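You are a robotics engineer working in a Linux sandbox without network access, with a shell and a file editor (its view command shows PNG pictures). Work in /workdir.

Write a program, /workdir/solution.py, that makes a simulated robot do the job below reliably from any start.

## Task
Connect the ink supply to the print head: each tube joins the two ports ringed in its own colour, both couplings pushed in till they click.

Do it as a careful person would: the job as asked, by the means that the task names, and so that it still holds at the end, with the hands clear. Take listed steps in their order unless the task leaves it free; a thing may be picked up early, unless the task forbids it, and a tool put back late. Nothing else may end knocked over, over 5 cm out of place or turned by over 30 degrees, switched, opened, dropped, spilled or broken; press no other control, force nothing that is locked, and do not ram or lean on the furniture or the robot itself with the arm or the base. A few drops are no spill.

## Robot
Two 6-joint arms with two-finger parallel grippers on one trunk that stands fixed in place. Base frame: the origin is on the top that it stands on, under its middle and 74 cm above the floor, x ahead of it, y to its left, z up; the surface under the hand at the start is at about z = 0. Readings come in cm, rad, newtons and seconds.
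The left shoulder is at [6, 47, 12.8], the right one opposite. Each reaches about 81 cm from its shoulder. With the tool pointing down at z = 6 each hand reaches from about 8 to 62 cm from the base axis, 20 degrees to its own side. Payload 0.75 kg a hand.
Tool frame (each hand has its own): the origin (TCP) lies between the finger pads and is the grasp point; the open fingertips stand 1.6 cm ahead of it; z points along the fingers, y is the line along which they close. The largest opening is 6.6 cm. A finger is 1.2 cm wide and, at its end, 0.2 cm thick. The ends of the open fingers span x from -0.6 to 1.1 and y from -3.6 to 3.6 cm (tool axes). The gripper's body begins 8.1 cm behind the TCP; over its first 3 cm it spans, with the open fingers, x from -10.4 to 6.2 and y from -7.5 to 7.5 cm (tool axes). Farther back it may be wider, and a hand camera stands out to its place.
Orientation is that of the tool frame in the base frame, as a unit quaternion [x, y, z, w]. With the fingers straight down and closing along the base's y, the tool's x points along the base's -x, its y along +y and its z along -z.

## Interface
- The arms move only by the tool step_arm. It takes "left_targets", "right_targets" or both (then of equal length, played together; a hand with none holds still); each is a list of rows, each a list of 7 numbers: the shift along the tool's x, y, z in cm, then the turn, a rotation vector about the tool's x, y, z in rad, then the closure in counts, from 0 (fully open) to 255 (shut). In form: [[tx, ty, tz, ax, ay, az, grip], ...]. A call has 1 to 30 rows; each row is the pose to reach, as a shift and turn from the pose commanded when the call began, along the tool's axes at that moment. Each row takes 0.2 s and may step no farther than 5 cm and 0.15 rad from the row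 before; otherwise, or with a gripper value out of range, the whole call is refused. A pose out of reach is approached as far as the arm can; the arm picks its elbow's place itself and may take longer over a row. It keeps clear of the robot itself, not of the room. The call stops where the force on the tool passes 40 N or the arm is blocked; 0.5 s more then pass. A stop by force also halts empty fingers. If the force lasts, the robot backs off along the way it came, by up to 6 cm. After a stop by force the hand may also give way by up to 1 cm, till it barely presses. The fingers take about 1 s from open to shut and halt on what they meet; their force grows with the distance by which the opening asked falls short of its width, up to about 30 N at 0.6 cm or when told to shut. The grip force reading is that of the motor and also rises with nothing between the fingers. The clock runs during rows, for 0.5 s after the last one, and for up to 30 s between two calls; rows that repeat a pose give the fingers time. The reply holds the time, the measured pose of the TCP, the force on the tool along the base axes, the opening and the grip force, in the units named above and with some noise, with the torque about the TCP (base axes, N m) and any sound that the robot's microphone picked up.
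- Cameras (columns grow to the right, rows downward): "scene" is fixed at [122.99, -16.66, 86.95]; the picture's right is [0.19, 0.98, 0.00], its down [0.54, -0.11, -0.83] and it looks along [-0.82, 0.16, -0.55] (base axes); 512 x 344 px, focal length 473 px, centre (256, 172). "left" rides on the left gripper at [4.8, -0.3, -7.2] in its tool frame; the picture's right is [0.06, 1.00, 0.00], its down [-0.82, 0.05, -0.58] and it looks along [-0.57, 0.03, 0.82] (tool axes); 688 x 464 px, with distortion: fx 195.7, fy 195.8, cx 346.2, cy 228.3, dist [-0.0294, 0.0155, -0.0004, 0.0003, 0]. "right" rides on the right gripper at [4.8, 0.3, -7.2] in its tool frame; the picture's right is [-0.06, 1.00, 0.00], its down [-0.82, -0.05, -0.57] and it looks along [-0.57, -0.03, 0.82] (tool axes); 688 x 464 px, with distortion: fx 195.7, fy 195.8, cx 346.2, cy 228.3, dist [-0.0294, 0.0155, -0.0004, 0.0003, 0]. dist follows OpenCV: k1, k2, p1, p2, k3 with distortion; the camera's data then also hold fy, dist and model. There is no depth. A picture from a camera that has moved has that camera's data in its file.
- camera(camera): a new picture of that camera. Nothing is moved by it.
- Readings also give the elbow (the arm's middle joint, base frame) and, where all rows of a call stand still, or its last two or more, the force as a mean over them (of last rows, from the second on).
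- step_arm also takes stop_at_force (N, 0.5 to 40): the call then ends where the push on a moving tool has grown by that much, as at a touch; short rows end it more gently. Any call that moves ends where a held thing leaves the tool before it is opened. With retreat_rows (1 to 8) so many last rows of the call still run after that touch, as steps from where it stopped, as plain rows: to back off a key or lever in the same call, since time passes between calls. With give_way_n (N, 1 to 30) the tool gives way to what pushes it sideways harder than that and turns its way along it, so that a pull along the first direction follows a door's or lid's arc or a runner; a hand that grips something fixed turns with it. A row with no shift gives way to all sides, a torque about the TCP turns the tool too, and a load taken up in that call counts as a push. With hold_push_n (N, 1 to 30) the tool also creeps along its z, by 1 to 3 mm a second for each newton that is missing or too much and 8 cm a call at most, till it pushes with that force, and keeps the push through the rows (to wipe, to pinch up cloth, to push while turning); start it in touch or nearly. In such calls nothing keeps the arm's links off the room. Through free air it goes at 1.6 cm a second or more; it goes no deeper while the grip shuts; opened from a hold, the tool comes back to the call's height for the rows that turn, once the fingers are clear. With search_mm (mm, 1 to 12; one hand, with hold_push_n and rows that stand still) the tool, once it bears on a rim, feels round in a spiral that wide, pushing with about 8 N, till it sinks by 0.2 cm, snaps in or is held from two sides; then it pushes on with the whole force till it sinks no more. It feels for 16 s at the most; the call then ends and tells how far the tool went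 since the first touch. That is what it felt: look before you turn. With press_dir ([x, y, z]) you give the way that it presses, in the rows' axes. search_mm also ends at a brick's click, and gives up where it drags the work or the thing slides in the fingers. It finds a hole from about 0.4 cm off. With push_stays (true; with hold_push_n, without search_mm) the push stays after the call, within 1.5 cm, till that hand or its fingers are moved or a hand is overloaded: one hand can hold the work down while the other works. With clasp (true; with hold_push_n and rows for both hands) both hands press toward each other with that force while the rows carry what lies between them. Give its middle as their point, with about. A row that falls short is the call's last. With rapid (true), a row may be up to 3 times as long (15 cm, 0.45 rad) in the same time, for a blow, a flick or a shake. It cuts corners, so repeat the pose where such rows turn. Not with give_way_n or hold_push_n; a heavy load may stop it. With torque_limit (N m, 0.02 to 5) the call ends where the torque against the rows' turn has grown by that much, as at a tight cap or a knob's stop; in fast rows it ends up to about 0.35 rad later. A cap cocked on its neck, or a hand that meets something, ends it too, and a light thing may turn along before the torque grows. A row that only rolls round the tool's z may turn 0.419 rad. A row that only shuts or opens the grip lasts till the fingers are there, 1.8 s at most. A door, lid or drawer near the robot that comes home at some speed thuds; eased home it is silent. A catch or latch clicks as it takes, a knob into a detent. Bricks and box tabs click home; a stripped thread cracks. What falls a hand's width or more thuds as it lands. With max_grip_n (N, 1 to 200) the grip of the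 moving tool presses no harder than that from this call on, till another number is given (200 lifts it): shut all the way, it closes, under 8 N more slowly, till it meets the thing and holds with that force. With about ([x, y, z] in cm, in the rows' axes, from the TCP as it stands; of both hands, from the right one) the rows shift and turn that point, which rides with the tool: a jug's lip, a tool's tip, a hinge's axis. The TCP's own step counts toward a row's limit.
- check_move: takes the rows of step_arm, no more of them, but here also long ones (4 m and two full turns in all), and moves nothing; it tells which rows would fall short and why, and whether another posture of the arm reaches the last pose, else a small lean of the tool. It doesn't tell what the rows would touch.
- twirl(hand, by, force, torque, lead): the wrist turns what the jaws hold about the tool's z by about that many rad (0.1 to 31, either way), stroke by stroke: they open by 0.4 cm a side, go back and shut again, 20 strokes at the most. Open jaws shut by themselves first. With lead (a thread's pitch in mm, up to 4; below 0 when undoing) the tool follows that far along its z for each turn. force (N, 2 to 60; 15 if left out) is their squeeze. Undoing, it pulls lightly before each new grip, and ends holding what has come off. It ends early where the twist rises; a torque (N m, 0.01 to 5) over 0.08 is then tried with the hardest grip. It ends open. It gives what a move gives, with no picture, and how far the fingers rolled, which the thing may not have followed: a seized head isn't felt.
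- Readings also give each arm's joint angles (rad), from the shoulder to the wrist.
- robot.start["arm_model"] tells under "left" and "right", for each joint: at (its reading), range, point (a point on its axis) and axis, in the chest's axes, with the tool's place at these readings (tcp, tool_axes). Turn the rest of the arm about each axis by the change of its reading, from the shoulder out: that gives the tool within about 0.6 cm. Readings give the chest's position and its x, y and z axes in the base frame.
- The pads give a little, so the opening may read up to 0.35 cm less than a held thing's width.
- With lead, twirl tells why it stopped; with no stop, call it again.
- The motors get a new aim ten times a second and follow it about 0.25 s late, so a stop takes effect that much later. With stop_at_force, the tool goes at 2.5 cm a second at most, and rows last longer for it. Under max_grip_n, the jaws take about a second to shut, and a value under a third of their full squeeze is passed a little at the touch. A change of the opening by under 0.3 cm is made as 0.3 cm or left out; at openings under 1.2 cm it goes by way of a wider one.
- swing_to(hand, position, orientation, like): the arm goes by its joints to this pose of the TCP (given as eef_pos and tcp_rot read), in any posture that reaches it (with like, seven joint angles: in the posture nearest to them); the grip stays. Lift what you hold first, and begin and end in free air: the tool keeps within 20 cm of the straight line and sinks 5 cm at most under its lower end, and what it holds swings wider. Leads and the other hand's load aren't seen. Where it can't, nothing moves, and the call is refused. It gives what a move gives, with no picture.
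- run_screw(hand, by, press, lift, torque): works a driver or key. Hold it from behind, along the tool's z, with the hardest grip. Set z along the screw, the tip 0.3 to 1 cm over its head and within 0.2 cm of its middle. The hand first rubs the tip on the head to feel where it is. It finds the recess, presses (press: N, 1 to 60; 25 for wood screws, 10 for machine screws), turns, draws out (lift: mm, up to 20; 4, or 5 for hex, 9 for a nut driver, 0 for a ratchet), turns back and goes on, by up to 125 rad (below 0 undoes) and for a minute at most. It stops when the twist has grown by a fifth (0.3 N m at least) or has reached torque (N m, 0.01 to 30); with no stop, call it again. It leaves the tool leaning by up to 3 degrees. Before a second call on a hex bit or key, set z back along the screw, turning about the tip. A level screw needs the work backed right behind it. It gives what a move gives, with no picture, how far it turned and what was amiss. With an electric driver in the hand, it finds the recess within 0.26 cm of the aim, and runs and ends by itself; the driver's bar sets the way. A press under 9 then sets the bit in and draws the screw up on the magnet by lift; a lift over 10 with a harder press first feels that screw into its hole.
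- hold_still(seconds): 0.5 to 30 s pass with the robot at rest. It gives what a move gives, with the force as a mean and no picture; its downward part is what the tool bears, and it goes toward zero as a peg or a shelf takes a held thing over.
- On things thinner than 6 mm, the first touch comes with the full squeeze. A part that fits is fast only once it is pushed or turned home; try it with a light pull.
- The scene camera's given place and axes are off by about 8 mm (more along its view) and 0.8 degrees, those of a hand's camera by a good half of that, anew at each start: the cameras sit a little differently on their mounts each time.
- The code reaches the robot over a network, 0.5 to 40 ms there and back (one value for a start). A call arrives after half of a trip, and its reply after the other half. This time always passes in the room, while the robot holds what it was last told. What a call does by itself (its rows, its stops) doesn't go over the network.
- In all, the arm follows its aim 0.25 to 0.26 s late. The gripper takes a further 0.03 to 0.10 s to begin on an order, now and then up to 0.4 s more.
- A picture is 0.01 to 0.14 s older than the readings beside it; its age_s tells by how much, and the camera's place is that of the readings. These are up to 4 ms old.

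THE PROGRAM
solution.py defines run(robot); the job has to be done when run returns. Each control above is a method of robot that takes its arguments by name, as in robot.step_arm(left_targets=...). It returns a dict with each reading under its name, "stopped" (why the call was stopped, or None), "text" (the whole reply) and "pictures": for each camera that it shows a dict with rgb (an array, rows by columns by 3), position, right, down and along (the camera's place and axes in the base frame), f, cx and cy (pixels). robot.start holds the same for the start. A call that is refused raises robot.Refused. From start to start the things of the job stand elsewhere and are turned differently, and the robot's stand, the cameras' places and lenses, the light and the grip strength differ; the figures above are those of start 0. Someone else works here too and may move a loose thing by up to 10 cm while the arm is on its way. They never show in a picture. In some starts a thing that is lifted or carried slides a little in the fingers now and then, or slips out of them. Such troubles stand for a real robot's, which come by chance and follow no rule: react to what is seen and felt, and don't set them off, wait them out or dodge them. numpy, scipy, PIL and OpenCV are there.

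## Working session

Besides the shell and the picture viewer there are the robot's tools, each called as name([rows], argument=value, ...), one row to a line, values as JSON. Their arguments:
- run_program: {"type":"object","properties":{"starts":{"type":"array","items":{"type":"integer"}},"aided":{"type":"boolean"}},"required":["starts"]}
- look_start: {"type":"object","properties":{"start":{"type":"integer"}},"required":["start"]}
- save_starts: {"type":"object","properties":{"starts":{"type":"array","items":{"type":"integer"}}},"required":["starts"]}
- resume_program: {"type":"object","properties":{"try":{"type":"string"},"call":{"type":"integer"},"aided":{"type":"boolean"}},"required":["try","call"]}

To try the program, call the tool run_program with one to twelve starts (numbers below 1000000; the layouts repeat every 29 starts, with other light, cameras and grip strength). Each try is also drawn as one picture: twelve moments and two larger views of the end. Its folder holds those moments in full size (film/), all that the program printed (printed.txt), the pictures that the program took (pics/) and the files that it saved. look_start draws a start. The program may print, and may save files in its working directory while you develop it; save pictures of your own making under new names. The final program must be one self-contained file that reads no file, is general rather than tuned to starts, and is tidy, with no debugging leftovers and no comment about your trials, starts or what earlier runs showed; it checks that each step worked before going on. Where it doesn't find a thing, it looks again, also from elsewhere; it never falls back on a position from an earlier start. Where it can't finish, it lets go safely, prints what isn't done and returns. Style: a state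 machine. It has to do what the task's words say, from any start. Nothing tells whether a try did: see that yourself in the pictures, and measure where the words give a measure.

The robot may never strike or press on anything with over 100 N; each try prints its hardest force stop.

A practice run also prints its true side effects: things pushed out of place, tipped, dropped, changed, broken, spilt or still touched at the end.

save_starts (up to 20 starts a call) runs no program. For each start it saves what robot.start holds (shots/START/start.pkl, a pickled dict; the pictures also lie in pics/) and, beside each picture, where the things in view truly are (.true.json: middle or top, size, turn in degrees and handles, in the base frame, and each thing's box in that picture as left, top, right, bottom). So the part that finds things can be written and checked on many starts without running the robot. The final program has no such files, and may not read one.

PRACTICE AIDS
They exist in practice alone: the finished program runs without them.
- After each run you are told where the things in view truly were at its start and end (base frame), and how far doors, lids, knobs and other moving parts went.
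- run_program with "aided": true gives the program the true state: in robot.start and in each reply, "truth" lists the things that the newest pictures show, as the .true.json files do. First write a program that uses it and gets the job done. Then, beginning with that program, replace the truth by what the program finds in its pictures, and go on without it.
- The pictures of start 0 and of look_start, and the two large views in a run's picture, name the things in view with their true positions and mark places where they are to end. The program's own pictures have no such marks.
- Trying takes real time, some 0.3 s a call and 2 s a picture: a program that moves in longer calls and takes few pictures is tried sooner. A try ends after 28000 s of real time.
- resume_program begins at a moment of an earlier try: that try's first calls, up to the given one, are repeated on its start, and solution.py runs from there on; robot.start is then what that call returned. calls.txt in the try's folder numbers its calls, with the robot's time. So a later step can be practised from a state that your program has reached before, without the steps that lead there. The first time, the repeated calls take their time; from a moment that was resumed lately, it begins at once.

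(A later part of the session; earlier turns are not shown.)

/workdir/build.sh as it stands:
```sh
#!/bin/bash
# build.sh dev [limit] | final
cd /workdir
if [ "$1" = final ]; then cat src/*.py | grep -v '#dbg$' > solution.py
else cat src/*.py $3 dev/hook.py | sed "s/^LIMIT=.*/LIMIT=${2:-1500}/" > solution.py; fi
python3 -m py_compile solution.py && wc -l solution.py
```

```bash
cd /workdir && cat src/d_row.py src/e_map.py | grep -v '#dbg$'
```

```text
# ---------------------------------------------------------------- the ports

class Row:
    """Six ports in a line on an upright face; out is the face's normal."""

    PITCHES = (3.8, 4.5)

    def __init__(self, place, pitch, colours):
        self.pitch, self.colours = pitch, colours
        self.half_length = 2.5 * pitch + 3.2
        self.put(place)

    def put(self, place):
        self.place = np.array(place, float)
        self.middle = np.array([place[0], place[1], PORT_HEIGHT])
        self.axes = rotation(UP * place[2])
        self.out, self.along = self.axes.T[:2]
        self.ports = self.middle + np.outer(np.arange(6) - 2.5, self.along) * self.pitch

    def port(self, colour):
        return self.ports[self.colours.index(colour)]

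    def local(self, points):
        return (points - self.middle) @ self.axes

    def hides(self, points, eye):
        """Whether the box covers these points of the table, or hides them from the eye."""
        points, eye = self.local(points), self.local(eye)
        share = eye[0] / np.maximum(eye[0] - points[..., 0], 1e-6)
        crossing = eye[1] + share * (points[..., 1] - eye[1])
        beside = np.minimum(np.abs(crossing), np.abs(points[..., 1])) > self.half_length + 0.5
        return (points[..., 0] < 0) & ~beside

    def circle(self, count):
        angles = np.linspace(0, 2 * np.pi, count, endpoint=False)
        return np.outer(np.cos(angles), self.along) + np.outer(np.sin(angles), UP)


def coloured_discs(view):
    """Round coloured patches that could be rings: (colour, pixel, place, apparent scale)."""
    discs = []
    scores = hue_scores(cv2.GaussianBlur(view.image, (0, 0), 0.6), table_colour(view))
    for colour in COLOURS[:4]:
        mask = (scores[colour] > 0.35).astype(np.uint8)
        for contour in cv2.findContours(mask, cv2.RETR_EXTERNAL, cv2.CHAIN_APPROX_NONE)[0]:
            if cv2.contourArea(contour) < 60:
                continue
            pixel, sizes, _ = cv2.fitEllipse(contour)
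            if abs(cv2.contourArea(contour) / (np.pi * sizes[0] * sizes[1] / 4) - 1) > 0.08:
                continue
            place = view.on_plane(np.array(pixel), UP * PORT_HEIGHT, UP)
            rim = view.on_plane(contour[:, 0].astype(float), place, level(0))
            extent = np.ptp(rim, axis=0)[1:] / (2 * RING_RADIUS)
            if np.all(np.abs(np.log(extent + 1e-6)) < 0.42):
                discs.append((colour, np.array(pixel), place, extent[0]))
    return discs


def ring_look(view, row, place):
    """How ring-like the face looks about this place, and how light it is there."""
    radii = np.linspace(0, 1.2 * RING_RADIUS, 13)
    pixels = view.pixels(place + radii[:, None, None] * row.circle(16))
    if not view.inside(pixels).all():
        return 0.0, 0.0
    light = np.log(sample(view.image, pixels).mean(-1) + 12)
    return light.mean(1).std() / (light.std(1).mean() + 0.03), light[5:9].mean()


def find_row(view, sign, pitches=Row.PITCHES):
    """The row of ports on this side with its order of colours, or None."""
    discs, spread = coloured_discs(view), np.array([4.0, 4.0, 0.8] + [0.07] * 3)
    best = None
    for group in itertools.product(*([d for d in discs if d[0] == c] for c in COLOURS[:4])):
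        colours, pixels, places, scales = map(np.array, zip(*sorted(group, key=lambda d: d[2][1])))
        gaps = np.diff(places[:, 1]) * 2 / (scales[1:] + scales[:-1])
        for pitch in pitches:
            slots = np.r_[0, np.cumsum(np.round(gaps / pitch))].astype(int)
            if len(set(slots)) < 4 or slots.max() > 5 or sign * places[:, 1].mean() < 0:
                continue
            ports = places.mean(0) + np.outer((slots - slots.mean()) * pitch, level(np.pi / 2))
            step, _ = gauss_newton(lambda s: (view.nudged(s).pixels(ports) - pixels).ravel() / 0.5,
                                   np.zeros(6), 0, spread, soft=20)
            error = np.abs(view.nudged(step).pixels(ports) - pixels).max()
            cost = (error + np.sum((step / spread) ** 2)
                    + (np.log(gaps.sum() / (pitch * slots.max())) / 0.035) ** 2)
            if error < 2 and (best is None or cost < best[0]):
                best = cost, view.nudged(step), ports[0], pitch, dict(zip(slots, map(str, colours)))
    if best is None:
        return None
    _, seen, first, pitch, known = best
    choices = []
    for start in range(max(known) - 5, 1):
        row = Row([first[0], first[1] + (start + 2.5) * pitch, 0], pitch,
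                  [known.get(start + i) for i in range(6)])
        plain = [i for i in range(6) if row.colours[i] is None]
        looks = [ring_look(seen, row, row.ports[i]) for i in plain]
        if looks[0][1] < looks[1][1]:
            plain.reverse()
        row.colours[plain[0]], row.colours[plain[1]] = 'white', 'black'
        choices.append((min(look[0] for look in looks), row))
    likeness, row = max(choices, key=lambda choice: choice[0])
    return row if likeness > 0.7 else None


def ring_edges(view, row, reach):
    """Points of the rings' rims, with the pixels where they are seen and the normals there."""
    circle = row.circle(32)

    def ring(scale, shift=0):
        return row.ports[:, None] + scale * RING_RADIUS * np.roll(circle, shift, 0)

    pixels = view.pixels(ring(1))
    tangent = view.pixels(ring(1, -1)) - view.pixels(ring(1, 1))
    normal = tangent[..., ::-1] * [1, -1] / (np.linalg.norm(tangent, axis=-1, keepdims=True) + 1e-9)
    normal *= np.sign(((pixels - view.pixels(row.ports)[:, None]) * normal).sum(-1))[..., None]
    steps = np.arange(-reach, reach + 0.01, 0.25)
    profile = sample(view.image, pixels[:, :, None] + steps[:, None] * normal[:, :, None])
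    inner, outer = (np.median(sample(view.image, view.pixels(ring(s))), 1) for s in (0.65, 1.25))
    contrast = np.linalg.norm(inner - outer, axis=-1) + 1e-6
    share = np.einsum('rpsc,rc->rps', profile - outer[:, None, None],
                      (inner - outer) / contrast[:, None] ** 2)
    good = ((np.abs(share[..., :4].mean(-1) - 1) < 0.3) & (np.abs(share[..., -4:].mean(-1)) < 0.3)
            & view.inside(pixels, reach + 1) & (contrast[:, None] > 40)
            & np.isin(row.colours, COLOURS[:4])[:, None])
    after = np.argmax(share < 0.5, -1).clip(1)[..., None]
    high, low = (np.take_along_axis(share, k, -1)[..., 0] for k in (after - 1, after))
    shift = steps[after[..., 0] - 1] + 0.25 * (high - 0.5) / np.maximum(high - low, 1e-3)
    return ring(1)[good], (pixels + shift[..., None] * normal)[good], normal[good]


def sight_row(view, row, doubt):
    """The view set right by the rings in it and that fit's information matrix, or None."""
    spread = doubt * np.array([1.0] * 3 + [0.05] * 3)
    step = np.zeros(6)
    if doubt > 0.5:
        expected = dict(zip(row.colours, view.pixels(row.ports)))
        found = {}
        for colour, pixel, _, _ in coloured_discs(view):
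            if np.linalg.norm(pixel - expected[colour]) < np.linalg.norm(
                    found.get(colour, expected[colour] + 45) - expected[colour]):
                found[colour] = pixel
        if len(found) < 2:
            return None
        ports, pixels = np.array([row.port(c) for c in found]), np.array(list(found.values()))
        step, _ = gauss_newton(lambda s: (view.nudged(s).pixels(ports) - pixels).ravel() / 1.5,
                               step, 0, spread, soft=10)
    for reach in (5, 3.5, 2.5):
        points, pixels, normals = ring_edges(view.nudged(step), row, reach)
        if len(points) < 24:
            return None

        def misfit(s):
            return ((view.nudged(s).pixels(points) - pixels) * normals).sum(-1) / 0.4

        step, information = gauss_newton(misfit, step, 0, spread, rounds=3)
    if np.median(np.abs(misfit(step))) > 1.2:
        return None
    return view.nudged(step), information


# ---------------------------------------------------------------- hand and eye

class Eye:
    """An arm's camera.  It fits the joints' offsets, its own mount and its row's place."""

    FINGER_CORNERS = np.array([[0.85, -3.3, 1.58], [0.85, 3.3, 1.58]])

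    def __init__(self, arm):
        self.arm, self.row, self.misfit = arm, None, 0.0
        self.mount = np.zeros(6)
        self.sightings, self.corners, self.fingers = [], None, None

    def look(self):
        picture = self.arm.robot.camera(camera=self.arm.side)['pictures'][self.arm.side]
        return self.corrected(View(picture), self.arm.q, self.arm.offset, self.mount)

    def corrected(self, raw, q, offset, mount):
        place, tool = self.arm.chain.pose(q)
        true_place, true_tool = self.arm.chain.pose(q + offset)
        return raw.at(true_place + true_tool @ (tool.T @ (raw.place - place) + mount[:3]),
                      true_tool @ rotation(mount[3:]) @ tool.T @ raw.axes)

    def note(self, view, doubt):
        """Keeps what the rings tell of this view, the newest; gives it as they set it right."""
        sighting = sight_row(view, self.row, doubt)
        if sighting is None:
            return None
        seen, information = sighting
        play = np.diag([0.08] * 3 + [0.003] * 3) ** 2
        weight = information @ np.linalg.inv(np.eye(6) + play @ information)
        values, vectors = np.linalg.eigh((weight + weight.T) / 2)
        into_row = np.kron(np.eye(2), self.row.axes)
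        self.sightings.append((View(view.picture, image=view.image[:1]), self.arm.q.copy(),
                               self.row.axes.T @ (seen.place - self.row.middle),
                               self.row.axes.T @ seen.axes,
                               (vectors * np.sqrt(values.clip(0))).T @ into_row))
        return seen

    def find_fingers(self, views):
        """The open fingers are what stays dark in every view; notes their front corners."""
        light = np.array([view.image.mean(-1) / table_colour(view).mean() for view in views])
        brightest = cv2.GaussianBlur(light.max(0), (0, 0), 1.0)
        self.fingers = ndimage.binary_dilation(brightest < 0.62, iterations=3)
        usual = np.sort(light, 0)[len(views) // 2:].mean(0)
        place, tool = self.arm.pose()
        corners = []
        for expected, inward in zip(views[-1].pixels(place + self.FINGER_CORNERS @ tool.T), (1, -1)):
            grid = expected + np.stack(np.meshgrid(*[np.arange(-36, 36, 0.25)] * 2), -1)
            patch = sample(usual, grid)
            dark = patch < (np.percentile(patch, 3) + np.percentile(patch, 85)) / 2
            labels = ndimage.label(dark)[0]
            finger = grid[labels == np.bincount(labels[dark]).argmax()]
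            reach = finger @ [0.6 * inward, -0.8]
            corners.append(finger[reach > reach.max() - 0.3].mean(0))
        self.corners = np.array(corners)

    def fit(self):
        """Fits offsets, mount and row to all the sightings so far."""
        def misfit(values):
            row = Row(values[12:], self.row.pitch, self.row.colours)
            errors = []
            for raw, q, place, axes, weight in self.sightings:
                view = self.corrected(raw, q, values[:6], values[6:12])
                errors.append(weight @ np.r_[row.axes.T @ (view.place - row.middle) - place,
                                             rotation_vector(row.axes.T @ view.axes @ axes.T)])
            if self.corners is not None:
                tcp, tool = self.arm.chain.pose(q + values[:6])
                errors.append((view.pixels(tcp + self.FINGER_CORNERS @ tool.T)
                               - self.corners).ravel() / 0.6)
            return np.concatenate(errors)

        guess = np.r_[self.arm.offset, self.mount, self.row.place]
        spread = np.r_[[0.025] * 3, [0.06] * 3, [0.4] * 3, [0.007] * 3, 5, 5, 0.05]
        values, _ = gauss_newton(misfit, guess, np.r_[np.zeros(12), guess[12:14], 0], spread,
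                                 rounds=4, soft=4)
        self.arm.offset, self.mount = values[:6], values[6:12]
        self.row.put(values[12:])
        self.misfit = misfit(values).std()


# ---------------------------------------------------------------- the couplings

def patch(along, across, step=0.15):
    """Points that fill a rectangle, and its mirror image, in a coupling's own axes."""
    a, b = np.meshgrid(np.arange(along[0], along[1] + 1e-6, step),
                       np.arange(across[0], across[1] + 1e-6, step))
    points = np.column_stack([a.ravel(), b.ravel()])
    return np.vstack([points, points * [1, -1]])


def laid(points, poses):
    """The points, given in a coupling's axes, for each pose (x, y, heading)."""
    x, y, heading = (v[..., None] for v in np.moveaxis(np.asarray(poses, float), -1, 0))
    a, b = points.T
    return np.stack([x + a * np.cos(heading) - b * np.sin(heading),
                     y + a * np.sin(heading) + b * np.cos(heading)], -1)


class Plan:
    """What a view shows of the things on the table, redrawn as seen from straight above."""

    STEP = 0.125
    BODY = patch((-1.15, 1.15), (0.1, 0.55))
    FLANKS = patch((-1.2, 1.2), (0.85, 1.3))
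    ENDS = np.vstack([patch((1.4, 2.0), (0.35, 0.65)), patch((-2.3, -1.7), (0.6, 0.75))])
    AHEAD = patch((2.4, 3.6), (0.1, 0.4), 0.3)
    COLLAR = patch((-1.9, -1.45), (0.05, 0.2))
    TUBE = patch((-3.8, -2.3), (0.05, 0.2))
    BETWEEN_FINGERS = patch((-1.5, 0.9), (0.85, 1.6))
    BEYOND_SHADOW = np.vstack([patch((-1.5, 2.0), (1.6, 2.0), 0.2), patch((2.2, 3.0), (0.6, 2.0), 0.2)])
    LINE = patch((-1.2, 1.2), (0.06, 0.06), 0.3)
    VERGES = patch((-1.2, 1.2), (0.5, 0.8), 0.3)

    def __init__(self, view, fingers, room):
        height = view.place[2] - BODY_RADIUS
        reach = min(1.25 * height + 2, 32)
        self.view = view
        self.origin = view.place[:2] - reach
        steps = np.arange(0, 2 * reach, self.STEP)
        x, y = np.meshgrid(self.origin[0] + steps, self.origin[1] + steps)
        points = np.stack([x, y, np.full_like(x, BODY_RADIUS)], -1)
        pixels = view.pixels(points)
        self.seen = view.inside(pixels) & (np.linalg.norm(points - view.place, axis=-1) < 1.6 * height + 1)
        self.seen[[0, -1]] = self.seen[:, [0, -1]] = False
        if fingers is not None:
            self.seen &= sample(fingers.astype(np.float32), pixels) < 0.5
        self.seen &= ~room.hides(points, view.place)
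        self.rgb = sample(cv2.GaussianBlur(view.image, (0, 0), 0.5), pixels)
        r, g, b = np.moveaxis(np.log((self.rgb + 12) / (table_colour(view) + 12)), -1, 0)
        tan = self.seen & (np.abs(b - g) < 0.11) & (np.abs(r - g + 0.02) < 0.16) & (g > -0.8)
        self.bare = cv2.erode(tan.astype(np.uint8), np.ones((3, 3), np.uint8)).astype(np.float32)
        weight = cv2.blur(self.bare, (33, 33))[..., None]
        table = (cv2.blur(self.rgb * self.bare[..., None], (33, 33))
                 + 0.01 * table_colour(view)) / (weight + 0.01)
        # The floor is white and the robot black, too: keep to the table and to slim things.
        self.top = np.zeros(self.seen.shape, np.uint8)
        tan_points = cv2.findNonZero(cv2.erode(self.bare, self.disc(0.4)))
        if tan_points is not None:
            cv2.fillConvexPoly(self.top, cv2.convexHull(tan_points), 1)
        self.top = cv2.dilate(self.top, self.disc(0.4))
        self.scores = {colour: (score * self.seen * self.top).astype(np.float32)
                       for colour, score in hue_scores(self.rgb, table).items()}
        black = cv2.morphologyEx(self.scores['black'], cv2.MORPH_CLOSE, self.disc(0.3))
        wide = cv2.morphologyEx(black, cv2.MORPH_OPEN, self.disc(1.4))
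        self.scores['black'] = black * (1 - cv2.dilate(wide, self.disc(0.8)))

    def disc(self, radius):
        return cv2.getStructuringElement(cv2.MORPH_ELLIPSE, (2 * int(radius / self.STEP) + 1,) * 2)

    def read(self, layer, points):
        return sample(np.asarray(layer, np.float32), (points - self.origin) / self.STEP)

    def table_end(self):
        """How far ahead the table top is seen to go."""
        columns = np.flatnonzero(self.bare.sum(0) > 0.3 * self.seen.sum(0) + 8)
        return self.origin[0] + self.STEP * columns.max() if len(columns) else np.inf

    def likeness(self, colour, poses):
        """How much a coupling of this colour each pose looks like; a clear one gets about 1.5."""
        def mean(layer, points):
            return self.read(self.scores[layer], laid(points, poses)).mean(-1)

        collar = mean('white', self.COLLAR)
        if colour == 'black':
            collar -= past(collar, 0.3, 0.0)
        return (mean(colour, self.BODY) - 0.9 * mean(colour, self.FLANKS)
                - 0.4 * mean(colour, self.ENDS) - 0.3 * mean(colour, self.AHEAD)
                + 0.4 * collar + 0.3 * mean(colour, self.TUBE))

    def couplings(self, colour):
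        """The couplings of this colour in full view, as (likeness, pose), the likeliest first."""
        fill = cv2.GaussianBlur(self.scores[colour], (0, 0), 0.45 / self.STEP)
        core = (fill > 0.55) & (fill - cv2.GaussianBlur(fill, (0, 0), 1.3 / self.STEP) > 0.2)
        labels, count = ndimage.label(core)
        found = []
        for label in range(1, count + 1):
            spot = self.origin + np.argwhere(labels == label).mean(0)[::-1] * self.STEP
            headings = np.arange(0, 2 * np.pi, np.pi / 12)
            poses = np.array([[*(spot + slide * level(h)[:2]), h]
                              for h in headings for slide in (-0.3, 0, 0.4, 0.8)])
            for size in (1, 1, 0.5, 0.25, 0.12):
                best = poses[np.argmax(self.likeness(colour, poses))]
                poses = best + size * np.array(list(itertools.product(
                    (-0.2, 0, 0.2), (-0.2, 0, 0.2), (-0.1, -0.05, 0, 0.05, 0.1))))
            likeness = float(self.likeness(colour, best[None])[0])
            whole = self.read(self.seen, laid(np.vstack([self.BODY, self.COLLAR]), best)).mean()
            if likeness > 0.75 and whole > 0.97:
                found.append((likeness, best))
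        found.sort(key=lambda item: -item[0])
        return [item for i, item in enumerate(found)
                if all(apart(item[1], pose) > 4 for _, pose in found[:i])]

    def stretches(self, colour):
        """Poses along the middle of the tube of this colour."""
        line = cv2.GaussianBlur(self.scores[colour], (0, 0), 0.2 / self.STEP)
        crest = (line > 0.4) & ((line >= ndimage.maximum_filter1d(line, 5, 0))
                                | (line >= ndimage.maximum_filter1d(line, 5, 1)))
        spots = self.origin + np.argwhere(crest)[::3, ::-1][:1500] * self.STEP
        if not len(spots):
            return np.zeros((0, 3))
        poses = np.array([[[*spot, h] for h in np.arange(0, np.pi, np.pi / 20)] for spot in spots])
        fit = (self.read(self.scores[colour], laid(self.LINE, poses)).mean(-1)
               - 2 * self.read(self.scores[colour], laid(self.VERGES, poses)).mean(-1))
        return poses[np.arange(len(spots)), fit.argmax(1)][fit.max(1) > 0.6]

    def cover(self, colour, zone, pose):
        return float(self.read(self.scores[colour], laid(zone, pose)).mean())

    def crowding(self, colour, pose):
        """How much else lies where the fingers shut on this coupling, its shadow apart."""
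        covers = {other: self.cover(other, self.BETWEEN_FINGERS, pose) for other in COLOURS}
        covers['black'] = min(covers['black'], 3 * self.cover('black', self.BEYOND_SHADOW, pose))
        return sum(covers.values()) - covers[colour]

    def riders(self, colour, pose):
        """The colours of the tubes that lie on this coupling's tube, the nearest first."""
        along, across = np.arange(-2.4, -13, -0.2), np.arange(-5, 5, 0.07)
        points = laid(np.array(list(itertools.product(along, across))), pose).reshape(len(along), -1, 2)
        own = self.read(cv2.GaussianBlur(self.scores[colour], (0, 0), 0.1 / self.STEP), points)
        # Trace the tube as the smoothest way along its colour, then see what interrupts it.
        total, steps = -20 * across ** 2, []
        for line in own:
            ways = total - 5 * (across[:, None] - across) ** 2
            steps.append(ways.argmax(1))
            total = ways.max(1) + line
        way = [total.argmax()]
        for step in steps[:0:-1]:
            way.insert(0, step[way[0]])
        trace = np.arange(len(along)), way
        gaps = (own[trace] < 0.3) & ndimage.binary_dilation((own[trace] > 0.5) | (along > -2.5), iterations=5)
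        covered = {other: gaps & (self.read(score, points[trace]) > 0.5)
                   for other, score in self.scores.items() if other != colour}
        return sorted((other for other in covered if covered[other].sum() > 1),
                      key=lambda other: covered[other].argmax())

    def clutter(self, colour, points):
        """How much of other tubes lies at the points, and which of them show the table top."""
        others = np.max([score for c, score in self.scores.items() if c != colour], 0)
        return self.read(others, points), self.read(self.seen * self.top, points) > 0.9


def stand_off(view, fingers, row, colour):
    """How far short of home the coupling of this colour stands in its port; None if it isn't seen."""
    outs, shifts = np.arange(1.6, 3.9, 0.025), np.arange(-0.3, 1.0, 0.025)
    sides = np.array([0.5, 0.58] if colour == 'white' else [0.05, 0.15, 0.25, 0.5, 0.58])
    sides = np.r_[sides, -sides]
    pixels = view.pixels(row.port(colour) + np.outer(sides, row.along)[:, None] + np.outer(outs, row.out))
    rgb = sample(view.image, pixels)
    body = rgb[:, outs < 2.3]
    if (sample(fingers.astype(np.float32), pixels).max() > 0
            or hue_scores(body, table_colour(view))[colour].mean() < 0.25):
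        return None
    # The body ends where its own colour does; its shoulders show a little farther out.
    unlike = np.linalg.norm(rgb - np.median(body, 1, keepdims=True), axis=-1)
    steps = ndimage.gaussian_filter1d(unlike, 4, axis=1, order=1)
    score = np.mean([np.interp(shifts + 2.58 + 0.12 * (abs(side) > 0.4), outs, step)
                     for side, step in zip(sides, steps)], 0)
    return shifts[score.argmax()] if score.max() > 4 and shifts[score.argmax()] > -0.17 else None


def front_edge(view, middle, ahead):
    """How far a held coupling sits ahead of where its middle is thought to be, or None."""
    table = table_colour(view)
    steps = np.arange(-3.6, 3.6, 0.025)
    shifts = np.arange(-1.0, 1.0, 0.025)
    score = 0
    for sides, end, sign, weight in (((0.38, 0.46, 0.54), BODY_HALF, 1, 1.0), ((0.05, 0.1), STEM_END, 1, 0.6),
                                     ((0.48, 0.55), -BODY_HALF, -1, 0.5)):
        sides = np.r_[sides, -np.array(sides)]
        rise = np.sqrt(BODY_RADIUS ** 2 - sides ** 2) * (end != STEM_END)
        lines = middle + np.outer(sides, np.cross(UP, ahead)) + np.outer(rise, UP)
        rgb = sample(view.image, view.pixels(lines[:, None] + np.outer(steps, ahead)))
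        r, g, b = np.moveaxis(np.log((rgb + 6) / (table + 6)), -1, 0)
        bare = (past(np.hypot(r - g, b - g), 0.3, 0.08) * past(g, -1.7, -1.2)).mean(0)
        step = ndimage.gaussian_filter1d(bare, 5, order=1) * 12.5
        score = score + weight * sign * np.interp(shifts + end, steps, step)
    return shifts[score.argmax()] if score.max() > 0.6 else None
```

```bash
cd /workdir && ./build.sh final && grep -n "dbg\|trace(" solution.py | head; awk 'length>110' solution.py | wc -l; python3 -m py_compile solution.py && wc -l solution.py && cp solution.py final_034.py && cp -r src src_034
```

```text
1706 solution.py
44:    return skew * np.arctan2(sine, (np.trace(matrix) - 1) / 2) / max(sine, 1e-12)
0
1706 solution.py
```

```bash
cd /workdir && sed -n 1,420p solution.py
```

```text
"""Connect the ink supply to the print head: six tubes, twelve push-fit couplings.

Each arm serves the row of ports on its own side.  It first calibrates itself on the
coloured rings, then finds, picks up, aims and pushes home one coupling at a time.
Lengths are in cm, angles in rad, forces in N, all in the base frame.
"""
import collections
import itertools

import cv2
import numpy as np
from scipy import ndimage

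SIDES = {'left': 1, 'right': -1}
COLOURS = ('blue', 'pink', 'yellow', 'green', 'white', 'black')
UP = np.array([0.0, 0.0, 1.0])

# Sizes of the parts.  Places along a coupling count from the middle of its body.
PORT_HEIGHT = 4.0
RING_RADIUS = 1.445
BODY_RADIUS = 0.7
BODY_HALF = 1.25
STEM_END = 2.2
TUBE_RADIUS = 0.2
TUBE_LENGTH = 48.5
LATCHED_DEPTH = 0.92
LATCH_PLAY = 0.42

# The hand leans by this much toward the stem, so its camera looks straight down on it.
LEAN = np.radians(35)
OPEN = 6.6


# ---------------------------------------------------------------- geometry

def rotation(vector):
    return cv2.Rodrigues(np.asarray(vector, float))[0]


def rotation_vector(matrix):
    skew = np.array([matrix[2, 1] - matrix[1, 2], matrix[0, 2] - matrix[2, 0],
                     matrix[1, 0] - matrix[0, 1]]) / 2
    sine = np.linalg.norm(skew)
    return skew * np.arctan2(sine, (np.trace(matrix) - 1) / 2) / max(sine, 1e-12)


def quaternion_matrix(quaternion):
    vector = np.array(quaternion[:3], float)
    sine = max(np.linalg.norm(vector), 1e-12)
    return rotation(vector / sine * 2 * np.arctan2(sine, quaternion[3]))


def squared_up(matrix):
    u, _, vt = np.linalg.svd(matrix)
    return u @ vt


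def level(heading):
    return np.array([np.cos(heading), np.sin(heading), 0.0])


def wrapped(angle):
    return (angle + np.pi) % (2 * np.pi) - np.pi


def apart(a, b):
    """The distance between places or poses, as seen from above."""
    return np.linalg.norm(np.asarray(a)[..., :2] - np.asarray(b)[..., :2], axis=-1)


def hand_axes(heading, lean=LEAN, roll=0.0):
    """Tool axes with x toward the heading, the fingers leaning that way, rolled about it."""
    ahead = level(heading)
    x = ahead * np.cos(lean) + UP * np.sin(lean)
    z = ahead * np.sin(lean) - UP * np.cos(lean)
    return rotation(ahead * roll) @ np.column_stack([x, np.cross(z, x), z])


class Chain:
    """Kinematics of one arm."""

    def __init__(self, model, chest):
        self.joints = [i for i, axis in enumerate(model['axis']) if any(axis)]
        self.rest = np.array(model['at'])[self.joints]
        self.points = np.array(model['point'])[self.joints] + chest
        axes = np.array(model['axis'])[self.joints]
        self.axes = axes / np.linalg.norm(axes, axis=1, keepdims=True)
        self.limits = np.array(model['range'])[self.joints]
        self.tcp = np.array(model['tcp']) + chest
        self.tool = squared_up(np.array(model['tool_axes']).T)

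    def links(self, q):
        """The tool's place and axes, and each joint's point and axis."""
        turn, shift, points, axes = np.eye(3), np.zeros(3), [], []
        for point, axis, angle in zip(self.points, self.axes, q - self.rest):
            points.append(turn @ point + shift)
            axes.append(turn @ axis)
            turn = turn @ rotation(axis * angle)
            shift = points[-1] - turn @ point
        return turn @ self.tcp + shift, turn @ self.tool, np.array(points), np.array(axes)

    def pose(self, q):
        return self.links(q)[:2]

    def jacobian(self, q, point):
        points, axes = self.links(q)[2:]
        return np.vstack([np.cross(axes, point - points).T, axes.T])

    def solve(self, place, tool, seed):
        """Joint angles near the seed that reach the pose, or None."""
        q = np.array(seed, float)
        for _ in range(25):
            at, turn, points, axes = self.links(q)
            error = np.r_[place - at, rotation_vector(tool @ turn.T)]
            if np.abs(error).max() < 1e-4:
                return q
            jacobian = np.vstack([np.cross(axes, at - points).T, axes.T])
            step = np.linalg.lstsq(jacobian, error, rcond=None)[0]
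            q += step * min(1.0, 0.4 / np.abs(step).max())
        return None


# ---------------------------------------------------------------- one arm

class Arm:
    """An arm with soft, sticking joints whose readings are off by constant angles.

    q holds the joint readings, q + offset the true angles and aim the commanded ones.
    A joint that moves trails its aim by sag + direction * slack; both are learnt.
    """

    STIFFNESS = np.array([50.0, 190.0, 160.0, 70.0, 55.0, 12.0])

    def __init__(self, robot, side):
        self.robot, self.side, self.sign = robot, side, SIDES[side]
        self.chain = Chain(robot.start['arm_model'][side], robot.start['chest position'])
        self.offset = np.zeros(6)
        self.floor = 0.0
        self.grip = 0
        self.clicked = False
        self.trail = np.array([[0, -4, 2, 0, 0, 0], [2.5, 12, 8.5, 4.5, 5.5, 3.5]]).T * 1e-3
        self.trail_cov = np.array([np.diag([4e-3, 0.3 * s]) ** 2 for s in self.trail[:, 1]])
        self.read(robot.start)
        self.aim = self.q.copy()

    def read(self, reply):
        self.reply = reply
        self.clicked |= 'snap' in reply['text']
        angles = np.array(self.reading('joint angles'))[self.chain.joints]
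        solved = self.chain.solve(np.array(self.reading('eef_pos')),
                                  quaternion_matrix(self.reading('tcp_rot')), angles)
        self.q = angles if solved is None else solved

    def reading(self, name):
        return self.reply[f'{self.side}_{name}']

    def pose(self):
        return self.chain.pose(self.q + self.offset)

    def posture(self, place, tool, seed=None):
        """Joint readings, within the limits, at which the tool truly has this pose."""
        if seed is None:
            seed = self.chain.rest.copy()
            wrist = place - 20 * tool[:, 2] - self.chain.points[0]
            rest_wrist = self.chain.points[4] - self.chain.points[0]
            seed[0] -= wrapped(np.arctan2(wrist[1], wrist[0])
                               - np.arctan2(rest_wrist[1], rest_wrist[0]))
            turn = self.chain.pose(seed)[1].T @ tool
            seed[5] += np.arctan2(turn[1, 0] - turn[0, 1], turn[0, 0] + turn[1, 1])
        q = self.chain.solve(np.asarray(place, float), tool, seed + self.offset)
        if q is None:
            return None
        q = q - self.offset
        q[5] = wrapped(q[5])
        margin = np.array([0.05, 0.05, 0.2, 0.05, 0.03, 0.05])
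        low, high = self.chain.limits.T
        return q if np.all((q > low + margin) & (q < high - margin)) and q[4] > 0.15 else None

    def send(self, aims, **options):
        """Plays the aims as rows; returns why the arm was stopped, if it was."""
        rows = []
        for aim in aims:
            before = rows[-1] if rows else self.aim
            (p0, r0), (p1, r1) = self.chain.pose(before), self.chain.pose(aim)
            count = int(max(np.linalg.norm(p1 - p0) / 4.4, np.abs(aim - before).max() / 0.2,
                            np.linalg.norm(rotation_vector(r0.T @ r1)) / 0.135)) + 1
            rows += [before + (aim - before) * (k + 1) / count for k in range(count)]
        for first in range(0, len(rows), 30):
            place, tool = self.chain.pose(self.aim)
            batch = rows[first:first + 30]
            targets = [[*map(float, tool.T @ (p - place)), *map(float, rotation_vector(tool.T @ r)),
                        self.grip] for p, r in map(self.chain.pose, batch)]
            self.read(self.robot.step_arm(**{f'{self.side}_targets': targets}, **options))
            reset = self.reply['stopped'] or 'now the measured one' in self.reply['text']
            self.aim = self.q.copy() if reset else batch[-1]
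            if self.reply['stopped']:
                return self.reply['stopped']
        return None

    def lead(self, start, goal, otherwise):
        """By how much each aim has to lead for its joint to get from start to goal."""
        way = goal - start
        moving = self.trail[:, 0] + np.sign(way) * self.trail[:, 1]
        return np.where(np.abs(way) > 1.2e-3, moving, otherwise)

    def learn(self, moved, last_way):
        for j in range(6):
            self.trail_cov[j, 0, 0] += (3e-4 + 4e-3 * np.abs(moved).max()) ** 2
            if abs(moved[j]) > 2.5e-3 and abs(last_way[j]) > 2.5e-3:
                row = np.array([1.0, np.sign(last_way[j])])
                spread = self.trail_cov[j] @ row
                gain = spread / (row @ spread + 1.5e-3 ** 2)
                surprise = self.aim[j] - self.q[j] - row @ self.trail[j]
                self.trail[j] += gain * np.clip(surprise, -0.01, 0.01)
                self.trail_cov[j] -= np.outer(gain, spread)

    def follow(self, postures, free=True, **options):
        """Goes through the postures and comes to rest in the last one, in spite of friction."""
        start, goal = self.q.copy(), postures[-1]
        before = postures[-2] if len(postures) > 1 else start
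        lead = self.lead(before, goal, self.aim - start if len(postures) == 1 else self.trail[:, 0])
        ease = goal + (before - goal) * min(0.25, 0.015 / max(np.abs(goal - before).max(), 1e-9))
        aims = [q + self.trail[:, 0] for q in postures[:-2]] + [before + lead, ease + lead, goal + lead]
        stopped = self.send(aims, **options)
        if free and not stopped:
            self.learn(self.q - start, goal - before)
        return stopped

    def route(self, poses):
        """Postures that take the TCP on straight lines through the poses, or None."""
        postures = [self.q]
        for place, tool in poses:
            start = postures[-1]
            goal = self.posture(place, tool)
            if goal is None:
                return None
            origin, turn = self.chain.pose(start + self.offset)
            count = int(max(np.linalg.norm(place - origin) / 4.0, np.abs(goal - start).max() / 0.11,
                            np.linalg.norm(rotation_vector(turn.T @ tool)) / 0.11)) + 1
            for k in range(1, count):
                between = start + (goal - start) * k / count
                q = self.posture(origin + (place - origin) * k / count,
                                 self.chain.pose(between + self.offset)[1], between)
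                if q is not None:
                    postures.append(q)
            postures.append(goal)
        return postures[1:]

    def go(self, *poses, **options):
        """Moves through the poses (place, tool axes); tells whether it got to the end."""
        postures = self.route([(np.asarray(p, float), r) for p, r in poses])
        return postures is not None and not self.follow(postures, **options)

    def want_opening(self, opening):
        """The fingers go to this opening along with the next move."""
        self.grip = float(np.interp(opening, [0, 2.24, 3.8, OPEN], [255, 170, 110, 0]))

    def set_opening(self, opening):
        self.want_opening(opening)
        self.send([self.aim])

    def ease_off(self):
        """The aim at which the arm stays where it is without pressing."""
        return self.q + self.trail[:, 0]

    def pressing(self, q, point, force, heading=None):
        """The aim at which the arm, standing at q, bears on the point with this force.

        It also overcomes the joints' friction along the heading, or else along the force.
        """
        heading = force if heading is None else heading
        jacobian = self.chain.jacobian(q + self.offset, point)
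        way = np.linalg.solve(jacobian, np.r_[heading / np.linalg.norm(heading), 0, 0, 0])
        return (q + self.trail[:, 0] + self.trail[:, 1] * np.clip(way / 0.004, -1, 1)
                + jacobian[:3].T @ force / 100 / self.STIFFNESS)


# ---------------------------------------------------------------- pictures

class View:
    """A picture with the place and axes of the camera that took it."""

    def __init__(self, picture, place=None, axes=None, image=None):
        self.picture = picture
        self.image = picture['rgb'].astype(np.float32) if image is None else image
        self.place = np.array(picture['position'], float) if place is None else place
        self.axes = axes if axes is not None else squared_up(
            np.column_stack([picture['right'], picture['down'], picture['along']]))
        self.focal = np.array([picture['f'], picture.get('fy', picture['f'])])
        self.centre = np.array([picture['cx'], picture['cy']])
        self.dist = np.array(picture.get('dist', np.zeros(5)), float)

    def at(self, place, axes):
        return View(self.picture, place, axes, self.image)

    def nudged(self, step):
        return self.at(self.place + step[:3], rotation(step[3:]) @ self.axes)

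    def _bend(self, x, y):
        k1, k2, p1, p2, k3 = self.dist
        r2 = np.minimum(x * x + y * y, 6.0)
        gain = 1 + r2 * (k1 + r2 * (k2 + r2 * k3))
        return np.stack([x * gain + 2 * p1 * x * y + p2 * (r2 + 2 * x * x),
                         y * gain + p1 * (r2 + 2 * y * y) + 2 * p2 * x * y], -1)

    def pixels(self, points):
        local = (points - self.place) @ self.axes
        depth = np.maximum(local[..., 2], 1e-3)
        return self._bend(local[..., 0] / depth, local[..., 1] / depth) * self.focal + self.centre

    def rays(self, pixels):
        goal = (np.asarray(pixels, float) - self.centre) / self.focal
        flat = goal.copy()
        for _ in range(10):
            flat += 0.8 * (goal - self._bend(flat[..., 0], flat[..., 1]))
        return np.concatenate([flat, np.ones_like(flat[..., :1])], -1) @ self.axes.T

    def on_plane(self, pixels, point, normal):
        rays = self.rays(pixels)
        return self.place + rays * ((point - self.place) @ normal / (rays @ normal))[..., None]

    def inside(self, pixels, border=3):
        return np.all((pixels > border) & (pixels < np.array(self.image.shape[1::-1]) - border), -1)


def sample(image, pixels):
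    grid = np.asarray(pixels, np.float32).reshape(-1, pixels.shape[-2], 2)
    values = cv2.remap(image, grid, None, cv2.INTER_LINEAR, borderMode=cv2.BORDER_REPLICATE)
    return values.reshape(pixels.shape[:-1] + image.shape[2:])


def gauss_newton(residuals, guess, prior, spread, rounds=6, soft=3.0):
    """Robust least squares with a Gaussian prior; also gives the data's information matrix."""
    guess = np.array(guess, float)
    for _ in range(rounds):
        error = residuals(guess)
        steps = np.diag(1e-4 * spread)
        slopes = np.column_stack([(residuals(guess + s) - error) / s.sum() for s in steps])
        weighted = slopes.T / (1 + (error / soft) ** 2)
        information = weighted @ slopes
        guess -= np.linalg.solve(information + np.diag(spread ** -2.0),
                                 weighted @ error + (guess - prior) / spread ** 2)
    return guess, information


def table_colour(view):
    """The commonest colour of the table in the view."""
    x, y = np.meshgrid(np.arange(18, 46, 0.7), np.arange(-45, 45, 0.7))
    pixels = view.pixels(np.stack([x, y, 0 * x], -1))
    colours = sample(view.image, pixels)[view.inside(pixels)]
    r, g, b = colours.T
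    tan = (r > 1.05 * g) & (g > 1.08 * b) & (b > 0.35 * r) & (r > 70)
    return np.median(colours[tan], 0) if tan.sum() > 20 else np.array([190.0, 150.0, 112.0])


def past(value, low, high):
    return np.clip((value - low) / (high - low), 0, 1)


def hue_scores(rgb, table):
    """For each tube colour, how surely each pixel has it (0 to 1), judged against the table."""
    r, g, b = np.moveaxis(np.log((rgb + 12) / (table + 12)), -1, 0)
    red, blue = r - g, b - g
    headroom = np.minimum(np.log(267 / (table[..., 2] + 12)), 0.7).clip(0.2)
    grey = past(red, 0.14, 0.02) * past(red, -0.48, -0.34) * past(blue, 0.58, 0.44)
    pale_yellow = past(red + blue, -0.26, -0.42) * past(blue, -0.06, -0.14) * past(r, -0.05, 0.02)
    return {
        'blue': past(red, -0.36, -0.62) * past(blue, 0.14, 0.28),
        'pink': past(red, 0.20, 0.48) * past(blue, 0.20, 0.42),
        'yellow': np.maximum(past(blue, -0.26, -0.56) * past(red, -0.42, -0.26) * past(red, 0.22, 0.08),
                             pale_yellow),
        'green': past(red, -0.26, -0.52) * past(blue, 0.16, 0.02),
        'white': grey * past(b / headroom, 0.35, 0.75) * past(r, -0.12, -0.02),
        'black': grey * past(blue, -0.08, 0.04) * past((r + g) / 2, -0.32, -0.66),
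    }


# ---------------------------------------------------------------- the ports

class Row:
    """Six ports in a line on an upright face; out is the face's normal."""

    PITCHES = (3.8, 4.5)

    def __init__(self, place, pitch, colours):
        self.pitch, self.colours = pitch, colours
        self.half_length = 2.5 * pitch + 3.2
        self.put(place)

    def put(self, place):
        self.place = np.array(place, float)
        self.middle = np.array([place[0], place[1], PORT_HEIGHT])
        self.axes = rotation(UP * place[2])
        self.out, self.along = self.axes.T[:2]
        self.ports = self.middle + np.outer(np.arange(6) - 2.5, self.along) * self.pitch

    def port(self, colour):
        return self.ports[self.colours.index(colour)]

    def local(self, points):
        return (points - self.middle) @ self.axes

    def hides(self, points, eye):
        """Whether the box covers these points of the table, or hides them from the eye."""
        points, eye = self.local(points), self.local(eye)
        share = eye[0] / np.maximum(eye[0] - points[..., 0], 1e-6)
        crossing = eye[1] + share * (points[..., 1] - eye[1])
        beside = np.minimum(np.abs(crossing), np.abs(points[..., 1])) > self.half_length + 0.5
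        return (points[..., 0] < 0) & ~beside

    def circle(self, count):
        angles = np.linspace(0, 2 * np.pi, count, endpoint=False)
        return np.outer(np.cos(angles), self.along) + np.outer(np.sin(angles), UP)


def coloured_discs(view):
    """Round coloured patches that could be rings: (colour, pixel, place, apparent scale)."""
    discs = []
    scores = hue_scores(cv2.GaussianBlur(view.image, (0, 0), 0.6), table_colour(view))
    for colour in COLOURS[:4]:
```

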